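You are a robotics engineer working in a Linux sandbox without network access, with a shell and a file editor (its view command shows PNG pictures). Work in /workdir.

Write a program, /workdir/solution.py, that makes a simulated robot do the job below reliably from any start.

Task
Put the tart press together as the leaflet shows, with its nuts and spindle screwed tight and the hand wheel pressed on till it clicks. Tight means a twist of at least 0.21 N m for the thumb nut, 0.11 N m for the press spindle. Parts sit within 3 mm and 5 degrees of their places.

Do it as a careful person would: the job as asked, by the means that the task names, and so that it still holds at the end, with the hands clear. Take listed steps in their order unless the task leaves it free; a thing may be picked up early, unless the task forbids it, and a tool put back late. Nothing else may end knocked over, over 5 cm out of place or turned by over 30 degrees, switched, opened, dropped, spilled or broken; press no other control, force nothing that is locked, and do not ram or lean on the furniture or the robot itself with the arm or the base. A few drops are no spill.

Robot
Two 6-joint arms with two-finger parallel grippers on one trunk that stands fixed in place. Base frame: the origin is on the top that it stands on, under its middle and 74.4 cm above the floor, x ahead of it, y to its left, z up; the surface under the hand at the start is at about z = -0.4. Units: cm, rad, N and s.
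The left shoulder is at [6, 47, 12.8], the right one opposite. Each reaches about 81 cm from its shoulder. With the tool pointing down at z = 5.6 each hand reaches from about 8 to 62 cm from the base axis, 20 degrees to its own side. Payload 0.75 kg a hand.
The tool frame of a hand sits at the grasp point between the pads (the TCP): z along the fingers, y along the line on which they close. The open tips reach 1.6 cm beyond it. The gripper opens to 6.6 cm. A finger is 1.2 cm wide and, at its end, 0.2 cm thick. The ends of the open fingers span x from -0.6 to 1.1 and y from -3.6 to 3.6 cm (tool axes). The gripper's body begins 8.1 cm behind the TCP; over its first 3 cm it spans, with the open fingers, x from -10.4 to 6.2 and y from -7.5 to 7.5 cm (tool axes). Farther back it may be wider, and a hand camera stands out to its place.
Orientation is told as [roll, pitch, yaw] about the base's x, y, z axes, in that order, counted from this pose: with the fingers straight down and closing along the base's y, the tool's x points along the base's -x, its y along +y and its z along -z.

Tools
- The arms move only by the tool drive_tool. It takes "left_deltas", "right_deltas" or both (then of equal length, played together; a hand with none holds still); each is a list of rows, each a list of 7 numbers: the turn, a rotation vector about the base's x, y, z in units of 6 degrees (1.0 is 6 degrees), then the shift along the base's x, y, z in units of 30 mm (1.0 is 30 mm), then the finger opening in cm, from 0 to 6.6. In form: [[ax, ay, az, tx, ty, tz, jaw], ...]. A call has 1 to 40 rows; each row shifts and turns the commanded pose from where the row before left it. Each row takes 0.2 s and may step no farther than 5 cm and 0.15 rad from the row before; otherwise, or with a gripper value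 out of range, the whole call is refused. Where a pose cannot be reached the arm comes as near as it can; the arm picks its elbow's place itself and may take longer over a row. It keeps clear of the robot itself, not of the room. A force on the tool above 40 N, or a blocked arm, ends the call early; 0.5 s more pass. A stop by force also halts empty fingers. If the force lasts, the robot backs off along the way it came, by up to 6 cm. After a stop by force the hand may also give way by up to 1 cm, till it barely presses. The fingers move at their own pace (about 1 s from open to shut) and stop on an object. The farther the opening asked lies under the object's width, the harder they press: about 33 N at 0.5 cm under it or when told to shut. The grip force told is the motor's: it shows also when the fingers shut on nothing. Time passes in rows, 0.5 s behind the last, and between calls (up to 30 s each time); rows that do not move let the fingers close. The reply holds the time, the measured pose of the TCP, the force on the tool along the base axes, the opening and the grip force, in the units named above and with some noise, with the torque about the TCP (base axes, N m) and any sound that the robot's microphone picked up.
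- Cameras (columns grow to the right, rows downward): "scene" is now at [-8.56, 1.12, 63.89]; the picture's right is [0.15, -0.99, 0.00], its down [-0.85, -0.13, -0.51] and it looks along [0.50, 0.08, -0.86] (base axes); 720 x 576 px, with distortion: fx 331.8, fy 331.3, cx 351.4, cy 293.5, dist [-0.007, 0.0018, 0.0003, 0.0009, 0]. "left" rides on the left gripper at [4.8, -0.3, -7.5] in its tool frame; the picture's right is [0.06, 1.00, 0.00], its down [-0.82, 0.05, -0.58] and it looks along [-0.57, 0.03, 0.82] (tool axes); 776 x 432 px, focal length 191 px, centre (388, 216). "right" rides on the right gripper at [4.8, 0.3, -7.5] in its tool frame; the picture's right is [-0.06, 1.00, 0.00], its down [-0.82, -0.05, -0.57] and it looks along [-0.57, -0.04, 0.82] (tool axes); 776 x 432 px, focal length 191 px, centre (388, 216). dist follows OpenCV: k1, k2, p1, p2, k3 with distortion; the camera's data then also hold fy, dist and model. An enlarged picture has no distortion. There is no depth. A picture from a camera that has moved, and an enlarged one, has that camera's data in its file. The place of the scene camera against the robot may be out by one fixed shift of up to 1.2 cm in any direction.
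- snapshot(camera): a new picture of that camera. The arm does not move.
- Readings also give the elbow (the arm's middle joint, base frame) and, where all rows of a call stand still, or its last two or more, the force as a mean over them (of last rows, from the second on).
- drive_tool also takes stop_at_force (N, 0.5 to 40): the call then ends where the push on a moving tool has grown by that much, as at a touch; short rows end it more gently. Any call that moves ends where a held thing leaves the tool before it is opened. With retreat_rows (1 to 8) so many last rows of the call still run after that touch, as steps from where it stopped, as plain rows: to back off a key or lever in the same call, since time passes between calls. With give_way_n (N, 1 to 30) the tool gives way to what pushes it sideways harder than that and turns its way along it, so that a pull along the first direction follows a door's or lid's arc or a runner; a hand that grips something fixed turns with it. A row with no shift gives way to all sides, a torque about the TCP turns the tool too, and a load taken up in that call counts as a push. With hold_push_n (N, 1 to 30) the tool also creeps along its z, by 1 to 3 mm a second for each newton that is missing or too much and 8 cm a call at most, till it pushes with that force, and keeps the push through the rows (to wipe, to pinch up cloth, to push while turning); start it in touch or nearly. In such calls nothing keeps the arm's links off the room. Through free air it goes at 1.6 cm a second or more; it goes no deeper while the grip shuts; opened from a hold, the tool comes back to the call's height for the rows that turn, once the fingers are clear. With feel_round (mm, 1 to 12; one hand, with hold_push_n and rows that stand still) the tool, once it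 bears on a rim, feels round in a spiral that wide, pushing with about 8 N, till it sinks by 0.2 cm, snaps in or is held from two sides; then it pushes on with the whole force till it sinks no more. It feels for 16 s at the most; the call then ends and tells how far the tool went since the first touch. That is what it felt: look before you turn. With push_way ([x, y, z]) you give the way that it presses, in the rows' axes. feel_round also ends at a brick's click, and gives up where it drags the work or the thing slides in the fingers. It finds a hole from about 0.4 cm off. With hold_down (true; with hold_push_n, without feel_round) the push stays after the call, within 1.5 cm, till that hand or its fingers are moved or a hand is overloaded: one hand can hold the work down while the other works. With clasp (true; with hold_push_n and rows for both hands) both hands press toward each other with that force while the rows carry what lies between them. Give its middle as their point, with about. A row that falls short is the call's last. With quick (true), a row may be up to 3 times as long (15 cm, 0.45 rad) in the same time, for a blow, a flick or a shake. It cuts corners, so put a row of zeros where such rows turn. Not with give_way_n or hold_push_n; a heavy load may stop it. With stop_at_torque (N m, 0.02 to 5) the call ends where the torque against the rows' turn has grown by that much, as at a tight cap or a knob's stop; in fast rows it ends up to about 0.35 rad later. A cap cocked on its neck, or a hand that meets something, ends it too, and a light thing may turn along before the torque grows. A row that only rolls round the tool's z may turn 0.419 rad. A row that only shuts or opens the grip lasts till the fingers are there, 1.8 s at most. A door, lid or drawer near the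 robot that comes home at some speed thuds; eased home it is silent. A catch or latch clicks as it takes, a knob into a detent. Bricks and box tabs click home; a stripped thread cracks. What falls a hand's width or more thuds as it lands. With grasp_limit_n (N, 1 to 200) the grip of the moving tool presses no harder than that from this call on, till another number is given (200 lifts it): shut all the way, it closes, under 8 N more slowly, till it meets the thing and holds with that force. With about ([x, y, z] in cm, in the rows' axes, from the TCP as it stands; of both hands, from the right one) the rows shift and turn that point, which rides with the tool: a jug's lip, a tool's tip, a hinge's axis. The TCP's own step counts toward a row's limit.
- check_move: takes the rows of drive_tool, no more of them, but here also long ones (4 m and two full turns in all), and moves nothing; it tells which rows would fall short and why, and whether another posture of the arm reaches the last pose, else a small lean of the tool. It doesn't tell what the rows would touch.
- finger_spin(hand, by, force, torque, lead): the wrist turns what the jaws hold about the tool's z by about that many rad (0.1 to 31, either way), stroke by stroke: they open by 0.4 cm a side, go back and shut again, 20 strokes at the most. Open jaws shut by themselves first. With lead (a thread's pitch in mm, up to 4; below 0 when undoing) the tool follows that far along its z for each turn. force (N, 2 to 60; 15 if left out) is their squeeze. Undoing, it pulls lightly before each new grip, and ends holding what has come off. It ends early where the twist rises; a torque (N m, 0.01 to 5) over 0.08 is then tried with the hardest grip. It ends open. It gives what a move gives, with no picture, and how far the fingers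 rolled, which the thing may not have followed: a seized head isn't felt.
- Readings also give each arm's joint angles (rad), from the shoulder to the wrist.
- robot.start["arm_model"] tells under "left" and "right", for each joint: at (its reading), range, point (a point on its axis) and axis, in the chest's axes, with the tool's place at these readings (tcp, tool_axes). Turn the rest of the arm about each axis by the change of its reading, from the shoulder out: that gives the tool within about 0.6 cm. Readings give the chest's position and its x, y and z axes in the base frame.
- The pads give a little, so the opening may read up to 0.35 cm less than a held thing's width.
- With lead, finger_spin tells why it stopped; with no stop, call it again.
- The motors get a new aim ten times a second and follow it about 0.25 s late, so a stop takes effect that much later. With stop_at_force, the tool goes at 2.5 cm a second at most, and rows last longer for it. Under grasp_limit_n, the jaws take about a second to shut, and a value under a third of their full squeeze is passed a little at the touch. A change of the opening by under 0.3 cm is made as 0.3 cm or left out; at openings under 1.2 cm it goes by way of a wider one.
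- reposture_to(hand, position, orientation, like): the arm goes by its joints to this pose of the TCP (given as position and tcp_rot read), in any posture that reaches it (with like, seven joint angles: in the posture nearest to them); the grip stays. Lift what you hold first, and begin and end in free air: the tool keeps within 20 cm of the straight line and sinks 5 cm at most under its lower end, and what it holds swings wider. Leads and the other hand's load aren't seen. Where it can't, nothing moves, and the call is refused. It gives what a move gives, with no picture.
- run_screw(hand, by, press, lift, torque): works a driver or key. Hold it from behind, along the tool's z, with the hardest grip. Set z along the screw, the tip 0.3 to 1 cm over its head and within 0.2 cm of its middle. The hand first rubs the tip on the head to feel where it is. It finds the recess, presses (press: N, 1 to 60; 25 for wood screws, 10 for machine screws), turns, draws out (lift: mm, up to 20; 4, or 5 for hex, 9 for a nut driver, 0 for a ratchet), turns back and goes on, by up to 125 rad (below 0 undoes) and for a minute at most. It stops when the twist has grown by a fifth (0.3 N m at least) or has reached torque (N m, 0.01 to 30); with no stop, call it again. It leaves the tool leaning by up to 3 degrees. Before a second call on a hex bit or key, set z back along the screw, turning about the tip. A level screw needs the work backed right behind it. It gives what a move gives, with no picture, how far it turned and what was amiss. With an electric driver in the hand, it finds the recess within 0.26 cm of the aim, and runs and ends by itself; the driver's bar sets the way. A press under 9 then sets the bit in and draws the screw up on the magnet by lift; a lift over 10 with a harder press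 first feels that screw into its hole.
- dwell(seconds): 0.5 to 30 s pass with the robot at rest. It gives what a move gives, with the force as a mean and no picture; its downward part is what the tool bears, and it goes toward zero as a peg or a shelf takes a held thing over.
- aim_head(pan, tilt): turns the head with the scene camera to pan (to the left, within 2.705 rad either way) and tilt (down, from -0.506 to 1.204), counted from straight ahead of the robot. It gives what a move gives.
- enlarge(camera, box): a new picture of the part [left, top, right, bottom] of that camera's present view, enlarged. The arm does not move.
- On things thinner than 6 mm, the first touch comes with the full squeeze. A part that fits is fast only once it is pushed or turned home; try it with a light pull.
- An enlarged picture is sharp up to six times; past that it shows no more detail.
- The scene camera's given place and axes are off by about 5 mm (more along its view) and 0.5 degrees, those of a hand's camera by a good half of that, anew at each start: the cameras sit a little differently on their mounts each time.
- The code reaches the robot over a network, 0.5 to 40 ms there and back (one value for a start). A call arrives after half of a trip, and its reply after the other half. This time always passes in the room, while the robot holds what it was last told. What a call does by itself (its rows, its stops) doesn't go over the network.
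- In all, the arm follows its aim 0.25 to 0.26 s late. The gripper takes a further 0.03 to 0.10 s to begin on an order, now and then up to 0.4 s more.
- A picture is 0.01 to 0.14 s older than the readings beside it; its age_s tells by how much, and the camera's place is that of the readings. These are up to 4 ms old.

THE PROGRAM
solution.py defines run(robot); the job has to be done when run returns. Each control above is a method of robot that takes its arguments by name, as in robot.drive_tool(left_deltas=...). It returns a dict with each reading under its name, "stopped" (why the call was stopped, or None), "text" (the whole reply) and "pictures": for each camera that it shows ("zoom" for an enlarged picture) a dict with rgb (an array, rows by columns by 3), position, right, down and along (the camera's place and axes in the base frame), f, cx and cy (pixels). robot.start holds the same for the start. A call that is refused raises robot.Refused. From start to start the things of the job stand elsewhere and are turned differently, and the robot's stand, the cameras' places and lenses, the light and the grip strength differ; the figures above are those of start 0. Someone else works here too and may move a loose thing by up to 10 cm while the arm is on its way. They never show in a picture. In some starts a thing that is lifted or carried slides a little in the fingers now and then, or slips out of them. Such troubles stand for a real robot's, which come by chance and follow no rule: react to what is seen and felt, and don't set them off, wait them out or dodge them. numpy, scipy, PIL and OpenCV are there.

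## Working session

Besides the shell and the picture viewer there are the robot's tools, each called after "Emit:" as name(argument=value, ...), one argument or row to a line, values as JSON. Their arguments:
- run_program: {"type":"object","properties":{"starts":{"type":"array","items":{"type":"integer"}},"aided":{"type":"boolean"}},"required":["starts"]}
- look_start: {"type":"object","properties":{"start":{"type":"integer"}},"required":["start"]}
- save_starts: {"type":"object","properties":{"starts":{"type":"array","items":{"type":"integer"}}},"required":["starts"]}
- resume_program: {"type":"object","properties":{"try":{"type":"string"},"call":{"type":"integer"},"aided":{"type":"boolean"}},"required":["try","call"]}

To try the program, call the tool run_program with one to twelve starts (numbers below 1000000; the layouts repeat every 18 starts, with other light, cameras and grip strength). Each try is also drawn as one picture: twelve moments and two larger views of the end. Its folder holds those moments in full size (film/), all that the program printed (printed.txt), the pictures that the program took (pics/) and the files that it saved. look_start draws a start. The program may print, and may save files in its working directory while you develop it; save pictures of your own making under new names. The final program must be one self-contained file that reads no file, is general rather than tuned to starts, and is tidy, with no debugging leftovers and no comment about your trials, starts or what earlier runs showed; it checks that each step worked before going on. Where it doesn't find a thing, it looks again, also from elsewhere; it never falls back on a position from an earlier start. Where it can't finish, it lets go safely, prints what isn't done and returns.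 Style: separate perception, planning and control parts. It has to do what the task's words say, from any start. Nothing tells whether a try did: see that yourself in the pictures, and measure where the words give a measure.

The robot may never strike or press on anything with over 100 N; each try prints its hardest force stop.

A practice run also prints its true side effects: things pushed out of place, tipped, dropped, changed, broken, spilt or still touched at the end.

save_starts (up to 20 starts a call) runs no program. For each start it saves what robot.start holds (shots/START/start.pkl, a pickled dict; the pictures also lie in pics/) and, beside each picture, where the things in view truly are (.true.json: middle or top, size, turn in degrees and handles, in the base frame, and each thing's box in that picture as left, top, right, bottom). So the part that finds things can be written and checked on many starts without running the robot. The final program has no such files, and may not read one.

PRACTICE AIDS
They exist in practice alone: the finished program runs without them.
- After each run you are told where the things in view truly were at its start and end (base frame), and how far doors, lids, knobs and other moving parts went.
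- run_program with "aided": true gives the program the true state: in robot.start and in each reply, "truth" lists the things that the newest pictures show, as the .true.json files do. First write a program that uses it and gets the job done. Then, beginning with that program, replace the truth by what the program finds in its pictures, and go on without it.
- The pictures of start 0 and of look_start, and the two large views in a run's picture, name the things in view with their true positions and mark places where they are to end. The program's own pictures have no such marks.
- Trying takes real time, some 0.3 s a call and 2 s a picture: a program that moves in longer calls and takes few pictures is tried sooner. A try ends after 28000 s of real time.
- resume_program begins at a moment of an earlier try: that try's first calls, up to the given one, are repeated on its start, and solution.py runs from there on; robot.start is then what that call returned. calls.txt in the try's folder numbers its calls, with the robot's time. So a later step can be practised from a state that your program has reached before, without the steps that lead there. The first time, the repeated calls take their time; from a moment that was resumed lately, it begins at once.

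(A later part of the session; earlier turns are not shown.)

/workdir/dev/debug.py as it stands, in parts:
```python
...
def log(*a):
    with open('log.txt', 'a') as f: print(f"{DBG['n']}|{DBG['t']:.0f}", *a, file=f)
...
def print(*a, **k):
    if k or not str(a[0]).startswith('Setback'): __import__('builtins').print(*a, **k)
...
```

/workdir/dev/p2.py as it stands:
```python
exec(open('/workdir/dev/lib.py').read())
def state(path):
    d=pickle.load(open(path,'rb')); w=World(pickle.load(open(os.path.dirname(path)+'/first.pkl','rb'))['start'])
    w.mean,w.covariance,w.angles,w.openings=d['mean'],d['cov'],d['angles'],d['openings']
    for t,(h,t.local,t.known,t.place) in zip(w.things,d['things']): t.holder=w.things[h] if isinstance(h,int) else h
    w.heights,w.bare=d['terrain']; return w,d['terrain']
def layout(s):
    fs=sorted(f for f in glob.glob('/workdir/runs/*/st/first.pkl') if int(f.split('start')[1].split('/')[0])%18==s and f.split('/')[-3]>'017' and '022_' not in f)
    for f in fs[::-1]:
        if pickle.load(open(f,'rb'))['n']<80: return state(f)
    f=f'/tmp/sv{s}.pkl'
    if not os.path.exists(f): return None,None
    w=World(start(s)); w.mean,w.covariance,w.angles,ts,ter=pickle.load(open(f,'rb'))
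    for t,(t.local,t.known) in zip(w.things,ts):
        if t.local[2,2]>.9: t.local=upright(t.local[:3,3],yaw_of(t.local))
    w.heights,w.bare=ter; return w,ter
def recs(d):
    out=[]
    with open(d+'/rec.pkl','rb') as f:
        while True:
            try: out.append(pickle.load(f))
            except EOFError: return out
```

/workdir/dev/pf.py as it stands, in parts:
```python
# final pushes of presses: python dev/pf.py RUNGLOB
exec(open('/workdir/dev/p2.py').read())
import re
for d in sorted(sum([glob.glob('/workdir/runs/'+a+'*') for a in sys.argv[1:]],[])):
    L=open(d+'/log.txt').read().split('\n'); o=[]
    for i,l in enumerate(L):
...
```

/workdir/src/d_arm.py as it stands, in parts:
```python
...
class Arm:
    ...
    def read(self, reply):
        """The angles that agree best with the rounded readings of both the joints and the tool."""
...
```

View /tmp/m.png

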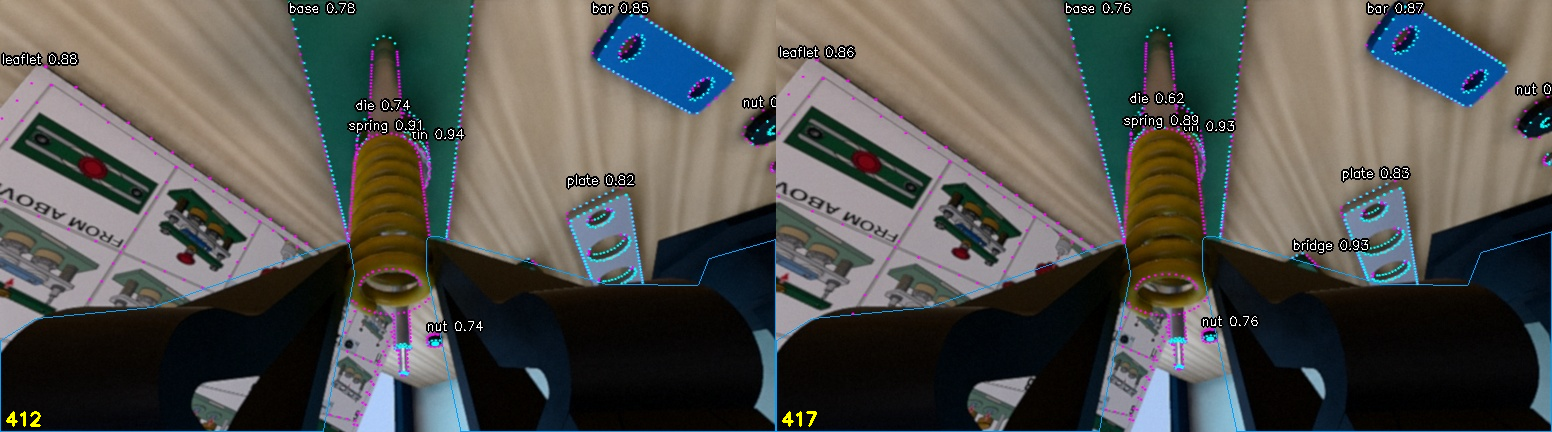

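```bash
cd /workdir && grep -n "after_look" -A2 dev/debug.py | sed -n 3p | cut -c150-420; cat > dev/sp.py <<'P'
# in-hand corrections against how the insertion went: python dev/sp.py KIND RUNS
exec(open('/workdir/dev/p2.py').read())
import re
K=sys.argv[1]; out=[]
for d in sorted(sum([glob.glob('/workdir/runs/'+a+'*') for a in sys.argv[2:]],[])):
    L=open(d+'/log.txt').read().split('\n'); R={r['n']:r for r in recs(d)}; on=False
    for l in L:
        if ' take '+K in l: on=True; tot=np.zeros(6); descs=0
        elif on and ('SETB' in l or ' put ' in l): on=False
        elif on and 'look' in l and K in l:
            n=int(l.split('|')[0]); r=R[max(k for k in R if k<=n)]
            if r['load']:
                v=np.array([float(x) for x in l.split(K)[1].split('[')[1].split(']')[0].split()]); T=r['tool'][:3,:3]
                tot+=np.r_[T.T@v[:3],T.T@v[3:]]
        elif on and 'desc' in l and ('to 1.00' in l if K=='spring' else 'to -0.60' in l):
            n=int(l.split('|')[0]); k=int(l.split()[2]); r=R[n]; T=r['tool'][:3,:3]; m=[float(x) for x in l.split('[')[1].split(']')[0].split()]
            ms=T.T@np.r_[m[:2],0]
            out.append((tot[0],f"{d[-11:].replace('_start','/')} r{r['q'][2]:.1f} foot {tot[0]:+.1f} {tot[1]:+.1f} {tot[2]:+.1f} tilt {tot[4]:+.1f} n{k} got {l.split('got')[1].split()[0]} miss {ms[0]:+.1f} {ms[1]:+.1f}")); on=False
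for _,o in sorted(out): print(o)
P
python dev/sp.py spring 037 039 042
```

```text
 1, 5]]), *[f"{t.kind} {r.get(t, 0):.2f} {f1(twist_between(p, t.local) * U)}" for t, p in zip(focus, c[2])])
037/41 r1.2 foot -5.2 -0.1 +0.4 tilt -5.2 n13 got 0.84 miss -0.9 +0.3
042/62 r1.3 foot -4.9 +0.1 +0.0 tilt -3.2 n14 got 0.84 miss -0.4 -0.2
042/69 r1.0 foot -4.6 -0.2 +0.8 tilt -4.8 n1 got 11.69 miss +1.7 +0.7
039/44 r1.3 foot -4.1 +0.3 +1.3 tilt -2.9 n12 got 1.08 miss -0.6 -0.5
039/49 r1.5 foot -3.3 -0.4 +0.7 tilt -3.3 n12 got 1.05 miss -0.3 +0.4
042/61 r1.0 foot -3.2 -1.6 +3.0 tilt -2.1 n1 got 11.60 miss +4.8 -0.9
039/37 r1.0 foot -3.2 -0.1 +1.6 tilt -3.9 n1 got 11.44 miss +2.7 -0.5
039/53 r1.5 foot -2.9 -0.4 +1.0 tilt -2.6 n12 got 1.06 miss -1.3 -0.9
042/65 r1.3 foot -2.9 -0.2 +0.9 tilt -3.2 n11 got 0.98 miss -0.5 -0.6
042/60 r1.3 foot -2.8 +0.0 +2.8 tilt -1.9 n12 got 0.94 miss +0.6 +0.5
039/41 r1.3 foot -2.8 -0.3 +0.5 tilt -2.9 n12 got 0.96 miss -0.5 -0.3
042/62 r1.5 foot -2.8 -0.5 +3.1 tilt -4.8 n1 got 11.50 miss +3.4 +0.0
042/63 r1.3 foot -2.7 -0.1 +2.9 tilt -2.3 n12 got 1.00 miss +0.0 -0.3
037/47 r1.4 foot -2.7 +0.3 +0.8 tilt -2.5 n12 got 1.01 miss -0.9 +0.5
042/56 r1.5 foot -2.7 -1.2 +2.3 tilt -2.6 n14 got 0.94 miss -0.2 -0.8
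042/58 r1.7 foot -2.7 -1.5 +0.2 tilt -2.6 n12 got 1.06 miss -1.2 -0.0
037/53 r1.5 foot -2.6 -0.3 +1.4 tilt -2.6 n12 got 1.04 miss -0.6 -0.4
037/37 r1.3 foot -2.6 -1.1 +0.6 tilt -2.8 n12 got 1.02 miss -0.5 +0.6
039/47 r1.4 foot -2.6 -0.4 +1.1 tilt -2.6 n13 got 0.80 miss -0.8 -0.7
037/48 r1.3 foot -2.5 -0.3 +1.8 tilt -2.3 n11 got 0.97 miss +0.6 +0.4
037/39 r1.5 foot -2.4 -0.1 +3.0 tilt -2.1 n12 got 0.91 miss +1.0 +0.2
042/64 r1.6 foot -2.2 +0.1 +2.3 tilt -2.8 n14 got 1.05 miss +0.4 -0.1
042/71 r1.5 foot -2.1 +0.1 +1.2 tilt -2.3 n12 got 1.03 miss -0.8 +0.8
039/50 r1.4 foot -2.1 +0.1 +1.3 tilt -1.9 n11 got 0.98 miss -0.4 +0.0
042/61 r1.3 foot -2.0 -5.1 +2.5 tilt -3.4 n12 got 0.99 miss -0.5 -0.3
037/45 r1.3 foot -2.0 -0.3 +3.1 tilt -1.9 n12 got 1.03 miss -0.1 -0.4
037/50 r1.4 foot -1.9 -0.3 +1.0 tilt -1.7 n12 got 1.05 miss -0.8 +0.8
039/43 r1.3 foot -1.9 -0.1 +2.8 tilt -2.0 n13 got 0.97 miss +0.1 +0.0
039/51 r1.4 foot -1.9 +0.3 +0.5 tilt -2.5 n13 got 0.90 miss -0.3 -0.8
037/43 r1.3 foot -1.8 -0.2 +3.4 tilt -1.9 n12 got 1.05 miss -0.7 +0.2
037/40 r2.0 foot -1.8 +0.7 -0.8 tilt -1.2 n13 got 0.94 miss -0.5 -0.7
042/64 r1.5 foot -1.7 -0.0 +2.4 tilt -2.8 n12 got 0.97 miss -0.4 +0.7
042/60 r1.6 foot -1.7 -0.6 +1.6 tilt -0.3 n13 got 0.79 miss +0.2 +0.4
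037/37 r1.4 foot -1.5 -0.5 +2.6 tilt -1.5 n13 got 0.75 miss +1.1 -0.5
042/58 r2.0 foot -1.5 -1.9 -0.1 tilt -1.5 n12 got 1.02 miss +1.4 -0.2
039/49 r1.8 foot -1.5 -1.1 +1.1 tilt -1.5 n12 got 1.03 miss +0.4 +0.5
037/41 r1.6 foot -1.4 -0.6 +2.5 tilt -0.9 n14 got 0.94 miss +0.4 +0.3
037/43 r1.4 foot -1.3 -0.3 -0.0 tilt -1.2 n13 got 0.96 miss +0.7 -0.8
037/39 r1.6 foot -1.3 -1.4 +1.6 tilt -1.3 n13 got 0.97 miss +0.9 +0.0
037/50 r1.9 foot -1.3 -1.1 +2.5 tilt -0.7 n12 got 1.02 miss -0.2 +0.3
039/41 r1.6 foot -1.3 -0.6 +2.6 tilt -0.7 n15 got 1.06 miss +0.4 +1.1
039/37 r1.4 foot -1.3 +0.8 +0.3 tilt -1.2 n11 got 0.96 miss +1.3 -0.6
037/40 r1.8 foot -1.1 +0.2 +0.3 tilt -1.0 n12 got 1.06 miss -0.3 -0.4
042/69 r1.7 foot -1.1 -0.3 +1.2 tilt -1.9 n13 got 1.03 miss +0.5 +0.1
039/42 r1.5 foot -0.9 +1.3 +0.3 tilt -1.0 n14 got 1.00 miss +0.9 -0.3
042/65 r1.5 foot -0.9 -3.7 +1.9 tilt -0.9 n13 got 0.98 miss +0.9 -0.8
042/71 r1.7 foot -0.8 -1.9 +0.9 tilt -1.0 n12 got 0.98 miss -0.3 -0.2
039/42 r1.3 foot -0.7 -0.3 +1.5 tilt -0.5 n13 got 0.82 miss +0.4 -0.1
037/36 r1.6 foot -0.6 -1.2 +2.0 tilt -0.9 n12 got 1.06 miss +0.5 -0.1
037/48 r1.7 foot -0.6 -0.9 +1.1 tilt -0.7 n12 got 0.99 miss +0.6 -0.4
039/44 r1.4 foot -0.5 -0.9 +0.2 tilt -0.5 n12 got 1.03 miss -0.2 -0.9
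039/50 r1.9 foot -0.5 -1.1 +2.6 tilt -0.6 n12 got 1.08 miss +0.5 +0.5
042/61 r1.4 foot -0.4 -0.8 -0.0 tilt -1.0 n12 got 1.04 miss +0.0 -0.2
037/47 r1.5 foot -0.3 -3.7 +1.7 tilt -0.4 n12 got 0.93 miss -1.0 +0.2
037/53 r1.7 foot -0.1 -0.2 +1.0 tilt -0.8 n12 got 0.99 miss -0.9 +0.3
039/53 r1.7 foot -0.1 -1.9 +0.8 tilt -0.4 n12 got 1.04 miss +0.6 +0.2
042/56 r1.8 foot -0.0 -1.4 +0.3 tilt +0.1 n14 got 0.97 miss +0.7 -0.1
039/47 r1.5 foot +0.0 -3.7 +2.1 tilt -0.5 n12 got 0.98 miss -0.1 -0.6
042/63 r1.4 foot +0.4 -0.7 -0.1 tilt -0.3 n13 got 1.01 miss +0.4 +0.4
039/43 r1.4 foot +0.7 -0.9 +0.5 tilt -0.1 n13 got 0.85 miss -0.2 +0.5
037/45 r1.4 foot +0.8 -1.3 +0.4 tilt +0.3 n13 got 0.85 miss +0.6 +1.0
039/51 r1.7 foot +1.0 +0.7 +0.5 tilt +0.6 n13 got 1.00 miss -0.2 +0.5
037/36 r1.4 foot +1.3 -3.7 +0.7 tilt +1.0 n13 got 1.00 miss +0.5 -0.2
```

```bash
cd /workdir && ls && wc -l src/*.py && cat mk.sh && cat src/j_work.py
```

```text
bak
dev
mk.sh
mont.py
ov.sh
pics
runs
sb.sh
shots
solution.py
src
start0
   112 src/a_head.py
   227 src/b_shapes.py
   118 src/c_parts.py
    92 src/d_arm.py
   144 src/e_picture.py
   309 src/f_world.py
   247 src/g_detect.py
   385 src/h_plan.py
   158 src/i_control.py
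   207 src/j_work.py
   424 src/k_task.py
  2423 total
#!/bin/bash
# mk.sh [state.pkl [experiment.py]] : development build ; mk.sh final : clean build
cd /workdir; cat src/*.py > solution.py
[ "$1" = final ] && exit 0
[ -n "$1" ] && echo "RESUME='/workdir/$1'" >> solution.py || echo "RESUME=None" >> solution.py
cat dev/debug.py $2 >> solution.py; python -c "import ast;ast.parse(open('/workdir/solution.py').read())"
# ======================================================================
# Looking and moving about
# ======================================================================

# Readings of the upward force that tell a touch from the joints' friction, and that send a push fit home.
TOUCH, FIRM_PUSH = 11.0, 32.0


class Worker:
    """Moves the hands about the table and keeps the world's estimate up to date."""

    HEAD = {"pan": 0.3, "tilt": 1.02}
    REST_BEARINGS = {"left": -2.45, "right": 2.45}
    STAGES = (("leaflet",), ("base",), ("peg", "die", "spring", "plate", "bush", "punch", "bar", "bridge", "nut", "wheel"),
              ("tin", "block"), ("spindle",))

    def __init__(self, robot):
        self.robot, self.world = robot, World(robot.start)
        self.hands = {name: Hand(robot, self.world, name) for name in HANDS}
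        self.in_doubt, self.last_goal, self.overview = False, np.zeros(6), None

    # ---- moving

    def room(self, hand, ignored=()):
        return Room(self.world, hand.name, ignored)

    def rest_angles(self, hand):
        room = self.room(hand)
        return room.solve(room.posture(self.REST_BEARINGS[hand.name], 30, 23))

    def park(self, hand):
        if np.abs(hand.angles - self.rest_angles(hand)).max() > 0.3:
            self.go(hand, self.rest_angles(hand))

    def go(self, hand, angles):
        self.last_goal = angles
        router = Router(self.room(hand), hand.angles, angles, max(hand.opening, hand.jaw), hand.load)
        hand.follow(router.route(), 0.75 if hand.load else 1.0)

    def travel(self, hand, tool):
        room, opening = self.room(hand), hand.jaw or hand.opening
        angles = room.solve(tool, -0.04)
        if angles is None or min(room.hand_gap(tool, opening, opening), room.arm_gap(angles, opening)) < -0.3:
            raise Setback(f"the {hand.name} arm has no room")
        for other in self.hands.values():
            if other is not hand:
                self.park(other)
        self.go(hand, angles)

    def glide(self, hand, tool, free=True):
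        corners = self.room(hand).line(hand.tool, tool)
        if corners and np.abs(tool - hand.tool).max() > 1e-6:
            hand.follow(corners, 0.3, free)

    def descend(self, hand, tool, point, height, steer=0.7, firmest=TOUCH):
        """Brings a point of the tool down to a height over where a pose puts it, or till it is borne by a force.
        On the way it steers by a share of its error.  Tells the height reached."""
        miss, lag, clicks, stopped = hand.miss(tool, point), 0.0, hand.clicks, None
        for i in range(80):
            left, borne = -miss[2] - height, hand.push > TOUCH
            if (left < 0.08 or stopped or lag > 3.0 + 2.0 * borne or hand.clicks > clicks
                    or hand.push > (firmest if lag else max(firmest, 20))):
                break
            if left > (1.6 if i or not steer else 1.0) and not borne:
                stride = max(left - 1.1, 0.6) if steer else min(left - 1.1, 1.3)
                self.glide(hand, raised(tool, -miss[2] - stride), steer > 0)
            elif lag and borne:
                stride, stopped = 0.15, hand.bear_down(3.0)
            else:
                stride = 0.2 if hand.push > 25 else 0.28 if lag else min(left, 0.28)
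                stopped = hand.nudge((*steer * miss[:2], -stride), steer * miss[5] * (abs(miss[5]) > 0.006))
            before, miss = miss, hand.miss(tool, point)
            sunk = miss[2] - before[2]
            lag = lag + stride - sunk if sunk < 0.6 * stride else 0.0
        return -miss[2]

    # ---- looking

    def picture(self, hand, zoom=1.0, at=None):
        if zoom == 1:
            return Picture(hand.name, self.robot.snapshot(camera=hand.name)["pictures"][hand.name])
        whole = Picture(hand.name, self.robot.start["pictures"][hand.name])
        size = whole.size / zoom
        corner = np.clip(whole.pixels(carried(inverse(self.world.camera(whole)), at)) - size / 2, 0, whole.size - size)
        box = [int(n) for n in np.r_[corner, corner + size]]
        return Picture(hand.name, self.robot.enlarge(camera=hand.name, box=box)["pictures"]["zoom"])

    def scene_picture(self):
        whole, tiles = Picture("scene", self.robot.start["pictures"]["scene"]), []
        size = np.minimum(np.array([0.78, 0.66]) * whole.focal, whole.size * (0.343, 0.4))
        for place in itertools.product((-1.48, -0.5, 0.48), (-0.99, -0.01)):
            corner = np.clip(whole.size / 2 + size * place, 0, whole.size - size)
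            box = [int(n) for n in np.r_[corner, corner + size]]
            tiles.append(self.robot.enlarge(camera="scene", box=box)["pictures"]["zoom"])
        return self.world.cover_robot(Picture("scene", joined(tiles)))

    def look(self, hand, focus=(), zoom=1.0, at=None):
        """Fits the things on the table, then the press, then each thing in focus.  Tells how well each was seen."""
        world = self.world
        picture = world.cover_robot(self.picture(hand, zoom, at))
        others = [thing for thing in world.known() if thing not in focus and thing.holder not in HANDS]
        press = [thing for thing in others if world.base in (thing, thing.holder)]
        seen = world.fit(picture, [thing for thing in others if thing not in press])
        seen.update(world.fit_press(picture, press))
        for thing in focus:
            seen.update(world.fit(picture, [thing]))
        self.note_absences(picture, {thing: seen[thing] for thing in others if thing in seen})
        return seen

    def note_absences(self, picture, seen):
        """Forgets the loose things that a picture ought to show plainly, but doesn't."""
        for thing, met in seen.items():
            if met < World.SEEN and thing.holder is None and thing.kind != "leaflet":
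                share = self.world.shown_edges(picture, thing.shape, self.world.pose(thing), thing)[1]
                distance = np.linalg.norm((self.world.pose(thing) - self.world.camera(picture))[:3, 3])
                if share > 0.6 and thing.shape.bound * picture.focal / distance > 10:
                    self.world.forget(thing)
                    self.in_doubt = True

    def detect(self, view, toppled=False):
        """Looks in a view for the things whose places aren't known."""
        def rests_of(kind):
            return SHAPES[kind].rests if toppled else SHAPES[kind].rests[:1]

        for kinds in self.STAGES:
            missing = [thing for thing in self.world.things if thing.kind in kinds and not thing.known]
            found = view.find(missing, rests_of) if missing else {}
            for thing, find in found.items():
                thing.score, lying = find.score, 0.05 * (find.pose[2, 2] < 0.9)
                frame = find.pose if lying else upright(find.pose[:3, 3], yaw_of(find.pose))
                self.world.put(thing, None, frame, (10, 10, lying, lying, lying, 0.3 * (lying or not thing.shape.round)))
            self.world.fit(view.picture, list(found), search=False, most=len(found))

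    def survey(self):
        """Looks over the whole table from the head."""
        for hand in self.hands.values():
            with contextlib.suppress(Setback):
                if not hand.load:
                    self.park(hand)
        self.overview = None
        picture = self.scene_picture()
        loose = [thing for thing in self.world.known() if thing.holder is None]
        self.note_absences(picture, self.world.fit(picture, loose, most=len(loose)))
        self.overview = View(self.world, picture)
        for _ in range(2):
            self.detect(self.overview, toppled=bool(loose))
        self.world.chart(*self.overview.terrain())

    def calibrate(self, hand):
        """Learns the arm's errors from a few different views of the table."""
        places = [self.world.pose(thing)[:3, 3] for thing in self.world.known()]
        way = np.median(places, 0) - hand.arm.shoulder
        for i, (bearing, *posture) in enumerate(((0, 30, 26, 0, 0), (0.25, 42, 24, 0.9, 0.1), (-0.25, 42, 24, -0.9, 0.3),
                                                 (0, 28, 22, 0, -0.25), (0.1, 47, 23, 0.3, 0.15))):
            with contextlib.suppress(Setback):
                self.travel(hand, self.room(hand).posture(np.arctan2(way[1], way[0]) + bearing, *posture))
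                picture = self.picture(hand)
                if i == 0:
                    self.world.fit_fingers(picture)
                self.world.fit(self.world.cover_robot(picture), self.world.known(), most=14)

    def search(self, toppled=False):
        """Looks for missing things from the hands, where the head cannot see."""
        for name, bearing, reach in (("left", 1.0, 18), ("left", 0.2, 45), ("left", 1.6, 20), ("left", 0.2, 20),
                                     ("left", -0.6, 45), ("left", -1.2, 25), ("right", 0.2, 20), ("right", 0.8, 45),
                                     ("right", 1.4, 25)):
            if all(thing.known for thing in self.world.things):
                return
            hand = self.hands[name]
            with contextlib.suppress(Setback):
                self.travel(hand, self.room(hand).posture(bearing, reach, 22))
                self.look(hand)
                self.detect(View(self.world, self.world.cover_robot(self.picture(hand))), toppled)
                self.world.chart(*self.overview.terrain())

    def rummage(self, thing, holder, x, span, rests):
        """Looks in the head's last picture for a thing that rests on another, within a span of a place along that,
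        unless it has been found plainly elsewhere."""
        if thing.score > 0.72:
            return
        frame, reach = self.world.pose(holder) @ pose((x, 0, 0)), np.hypot(*span)
        among = [other for other in self.world.known() if other is thing or other.kind == "leaflet"
                 or holder in (other, other.holder) and other.kind != thing.kind]
        find = self.overview.find([thing], lambda kind: rests, frame[:2, 3] - reach, frame[:2, 3] + reach, among).get(thing)
        if find and find.score > thing.score and within(np.abs(carried(inverse(frame) @ find.pose, thing.shape.middle)),
                                                        (0, 0), span):
            thing.score = find.score
            self.world.put(thing, holder, find.pose, (0.4, 0.4, 0.5, 0.12, 0.12, 0.1))

    def unfold(self):
        """Swings the arms out of the head's view."""
        for hand in self.hands.values():
            room = self.room(hand)
            for _ in range(3):
                with contextlib.suppress(Setback):
                    if abs(hand.angles[0] - self.REST_BEARINGS[hand.name]) > 0.2:
                        hand.follow([room.solve(room.posture(hand.angles[0], 28, 29)), self.rest_angles(hand)])

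    def get_ready(self):
        self.unfold()
        self.robot.aim_head(**self.HEAD)
        self.survey()
        for hand in reversed(self.hands.values()):
            self.calibrate(hand)
        self.search()
```

```bash
cd /workdir && cat src/i_control.py
```

```text
# ======================================================================
# Control
# ======================================================================

class Hand:
    """Drives one arm.  Its joints sag and stick, so each is aimed past its goal by as much as it will lag."""

    # The lags of the joints while their angles fall and while they rise, and what gravity's lever adds to them.
    LAGS = np.array([(-2.0, -2.1, -11.5, -1.4, -6.0, -2.0), (2.0, 7.7, 2.5, 1.4, 2.0, 2.0)]) * 1e-3
    SAGS = np.array([(0, -34.5, 0, -11, -4, 0), (0, -10.6, 0, -11, -4, 0)]) * 1e-3
    SHOULDER_STIFFNESS = 15000.0

    def __init__(self, robot, world, name):
        self.robot, self.world, self.name, self.arm = robot, world, name, world.arms[name]
        self.aim, self.jaw = self.angles + self.lags(self.angles).mean(0), min(self.opening, 6.6)
        self.reply, self.moves, self.clicks = robot.start, 0, 0

    @property
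    def angles(self):
        return self.world.angles[self.name]

    @property
    def opening(self):
        return self.world.openings[self.name]

    @property
    def tool(self):
        return self.world.pose(self.name)

    @property
    def load(self):
        return next((thing for thing in self.world.known() if thing.holder == self.name), None)

    @property
    def push(self):
        """The upward force on the tool, less the share of the false radial force that a stretched arm shows."""
        outward, _, upward = self.reply[self.name + "_ft_force"] @ about_z(self.angles[0])
        return upward - 0.2 * max(outward - 10, 0)

    @property
    def twist(self):
        """The torque with which the hand turns a thing clockwise about the vertical."""
        return self.reply[self.name + "_wrist_torque"][2]

    def lags(self, angles):
        return self.LAGS + self.SAGS * self.arm.levers(angles)

    def call(self, control, **arguments):
        self.reply = getattr(self.robot, control)(**arguments)
        self.clicks += any(word in str(self.reply.get("heard")) for word in ("click", "snap"))
        for hand in HANDS:
            self.world.arm_moved(hand, self.world.arms[hand].read(self.reply), self.reply[hand + "_grip_width"])
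        return self.reply

    def play(self, aims, most_turn=0.148, **options):
        """Plays a row for each set of angles.  Tells why the arm was stopped, if it was."""
        rows, tools = [], [self.arm.forward(aim) for aim in [self.aim, *aims]]
        for a, b in zip(tools, tools[1:]):
            turn, shift = rotation_vector(b[:3, :3] @ a[:3, :3].T), (b - a)[:3, 3]
            parts = 1 + int(max(np.linalg.norm(turn) / most_turn, np.linalg.norm(shift) / 4.95))
            rows += [[*map(float, np.r_[turn / np.radians(6), shift / 3] / parts), float(self.jaw)]] * parts
        self.aim = np.array(aims[-1])
        for first in range(0, len(rows), 40):
            stopped = self.call("drive_tool", **{self.name + "_deltas": rows[first:first + 40]}, **options)["stopped"]
            if stopped:
                self.aim, self.moves = self.angles + np.clip(0, *self.lags(self.angles)), 0
                return stopped
        return None

    def send(self, aims, **options):
        stopped = self.play(aims, **options)
        if stopped:
            raise Setback(f"the {self.name} arm was {stopped}")

    def follow(self, corners, pace=1.0, free=True):
        """Goes through sets of angles.  In free air, where the joints end up shows where their aim truly is."""
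        start = self.angles
        low, high = self.lags(start)
        aims, rising, last = [], np.clip((self.aim - start - low) / (high - low), 0, 1), start
        for angles in self._timed(np.array([start, *corners]), pace):
            moving = np.abs(angles - last) > 3e-4
            rising, last = np.where(moving, angles > last, rising), np.where(moving, angles, last)
            low, high = self.lags(angles)
            aims.append(angles + low + rising * (high - low))
        self.send(aims + aims[-1:])
        if free:
            off = np.linalg.norm(twist_between(*map(self.arm.forward, (self.angles, corners[-1]))) * (1, 1, 1, 20, 20, 20))
            lag = self.aim - self.angles
            due = np.where(np.abs(self.angles - start) > 1e-3, low + rising * (high - low), np.clip(lag, low, high))
            self.moves = 1 + self.moves * (off < 1.5)
            self.aim += (due - lag) / min(self.moves, 4)
            if off > 3.0:
                raise Setback(f"the {self.name} arm ended {off:.0f} cm off")

    def _timed(self, corners, pace):
        """The angles at which each row ends, for a smooth start and stop."""
        dense = np.vstack([corners[:1]] + [np.linspace(a, b, 2 + int(np.abs(b - a).max() / 0.05))[1:]
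                                          for a, b in zip(corners, corners[1:])])
        tools = [self.arm.forward(angles) for angles in dense]
        twists = np.array([twist_between(a, b) for a, b in zip(tools, tools[1:])])
        lengths = np.max([np.linalg.norm(twists[:, :3], axis=1) / 4.2, np.linalg.norm(twists[:, 3:], axis=1) / 0.135,
                          np.abs(np.diff(dense, axis=0)).max(1) / 0.16], 0) / pace
        stretched = np.abs(np.diff(dense[:, 1:3], axis=0)).max(1) / (0.16 * np.clip(dense[1:, 2] - self.arm.kink, 0.3, 2) ** 2)
        clock = np.r_[0, np.cumsum(np.maximum(lengths, stretched) + 1e-9)]
        count = int(np.ceil(clock[-1] + min(clock[-1], 1.6)))
        speeds = np.minimum(1, np.minimum(0.5 + 0.5 * np.arange(count), 0.25 + 0.4 * np.arange(count)[::-1]))
        times = np.cumsum(speeds) / speeds.sum() * clock[-1]
        return np.array([np.interp(times, clock, column) for column in dense.T]).T

    def miss(self, goal, point):
        """How far a point of the tool is from where a goal puts it, and the turn that is left."""
        tool = self.tool
        return np.r_[carried(goal, point) - carried(tool, point), rotation_vector(goal[:3, :3] @ tool[:3, :3].T)]

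    def nudge(self, shift, turn=0.0):
        """Shifts the aim a little and turns it about the vertical.  Tells why the arm was stopped, if it was."""
        aim = self.arm.forward(self.aim)
        angles = self.arm.solve(pose(aim[:3, 3] + shift, about_z(turn) @ aim[:3, :3]))
        if angles is None:
            raise Setback(f"the {self.name} arm reaches no farther")
        return self.play([angles] * 2)

    def bend(self, shift):
        """Shifts the aim a little by waist, elbow and wrist.  The shoulder, which sticks most, is left where it is."""
        ways = np.transpose([(1, 0, 0, 0, 0, 0), (0, 0, 1, 0, -1, 0), (0, 0, 0, 0, 1, 0)])
        self.send([self.aim + ways @ np.linalg.solve(self.arm.jacobian(self.angles)[:3] @ ways, shift)] * 2)

    def bear_down(self, force):
        """Presses harder by about some force, with the shoulder alone.  Tells why the arm was stopped, if it was."""
        lever = flat_distance(self.tool[:3, 3], self.arm.shoulder)
        return self.play([self.aim + (0, force * lever / self.SHOULDER_STIFFNESS, 0, 0, 0, 0)] * 2)

    def roll(self, angle):
        """Turns the last joint to an angle."""
        end = np.r_[self.aim[:5], angle]
        self.send(np.linspace(self.aim, end, 2 + int(abs(angle - self.aim[5]) / 0.39))[1:], most_turn=0.41)

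    def settle(self):
        """Lets the joints rest where they are, without strain.  Unlike rows, this sets their aim outright."""
        easy = self.angles + self.lags(self.angles).mean(0)
        tool = self.arm.forward(easy)
        self.call("reposture_to", hand=self.name, position=tool[:3, 3].tolist(),
                  orientation=Rotation.from_matrix(tool[:3, :3] @ FINGERS_DOWN.T).as_euler("xyz").tolist(),
                  like=list(self.reply[self.name + "_joint angles"]))
        self.aim = easy

    def relax(self, share=1.0):
        """Takes the strain off the joints, if one is aimed farther off than a share of what it sticks by."""
        low, high = self.lags(self.angles)
        easy = self.angles + (low + high) / 2
        if (np.abs(self.aim - easy) > share * (high - low) / 2 + 0.003)[:5].any():
            self.send([easy])

    def set_jaw(self, opening, force=HARDEST):
        self.jaw = opening
        self.send([self.aim] * 2, grasp_limit_n=force)
```

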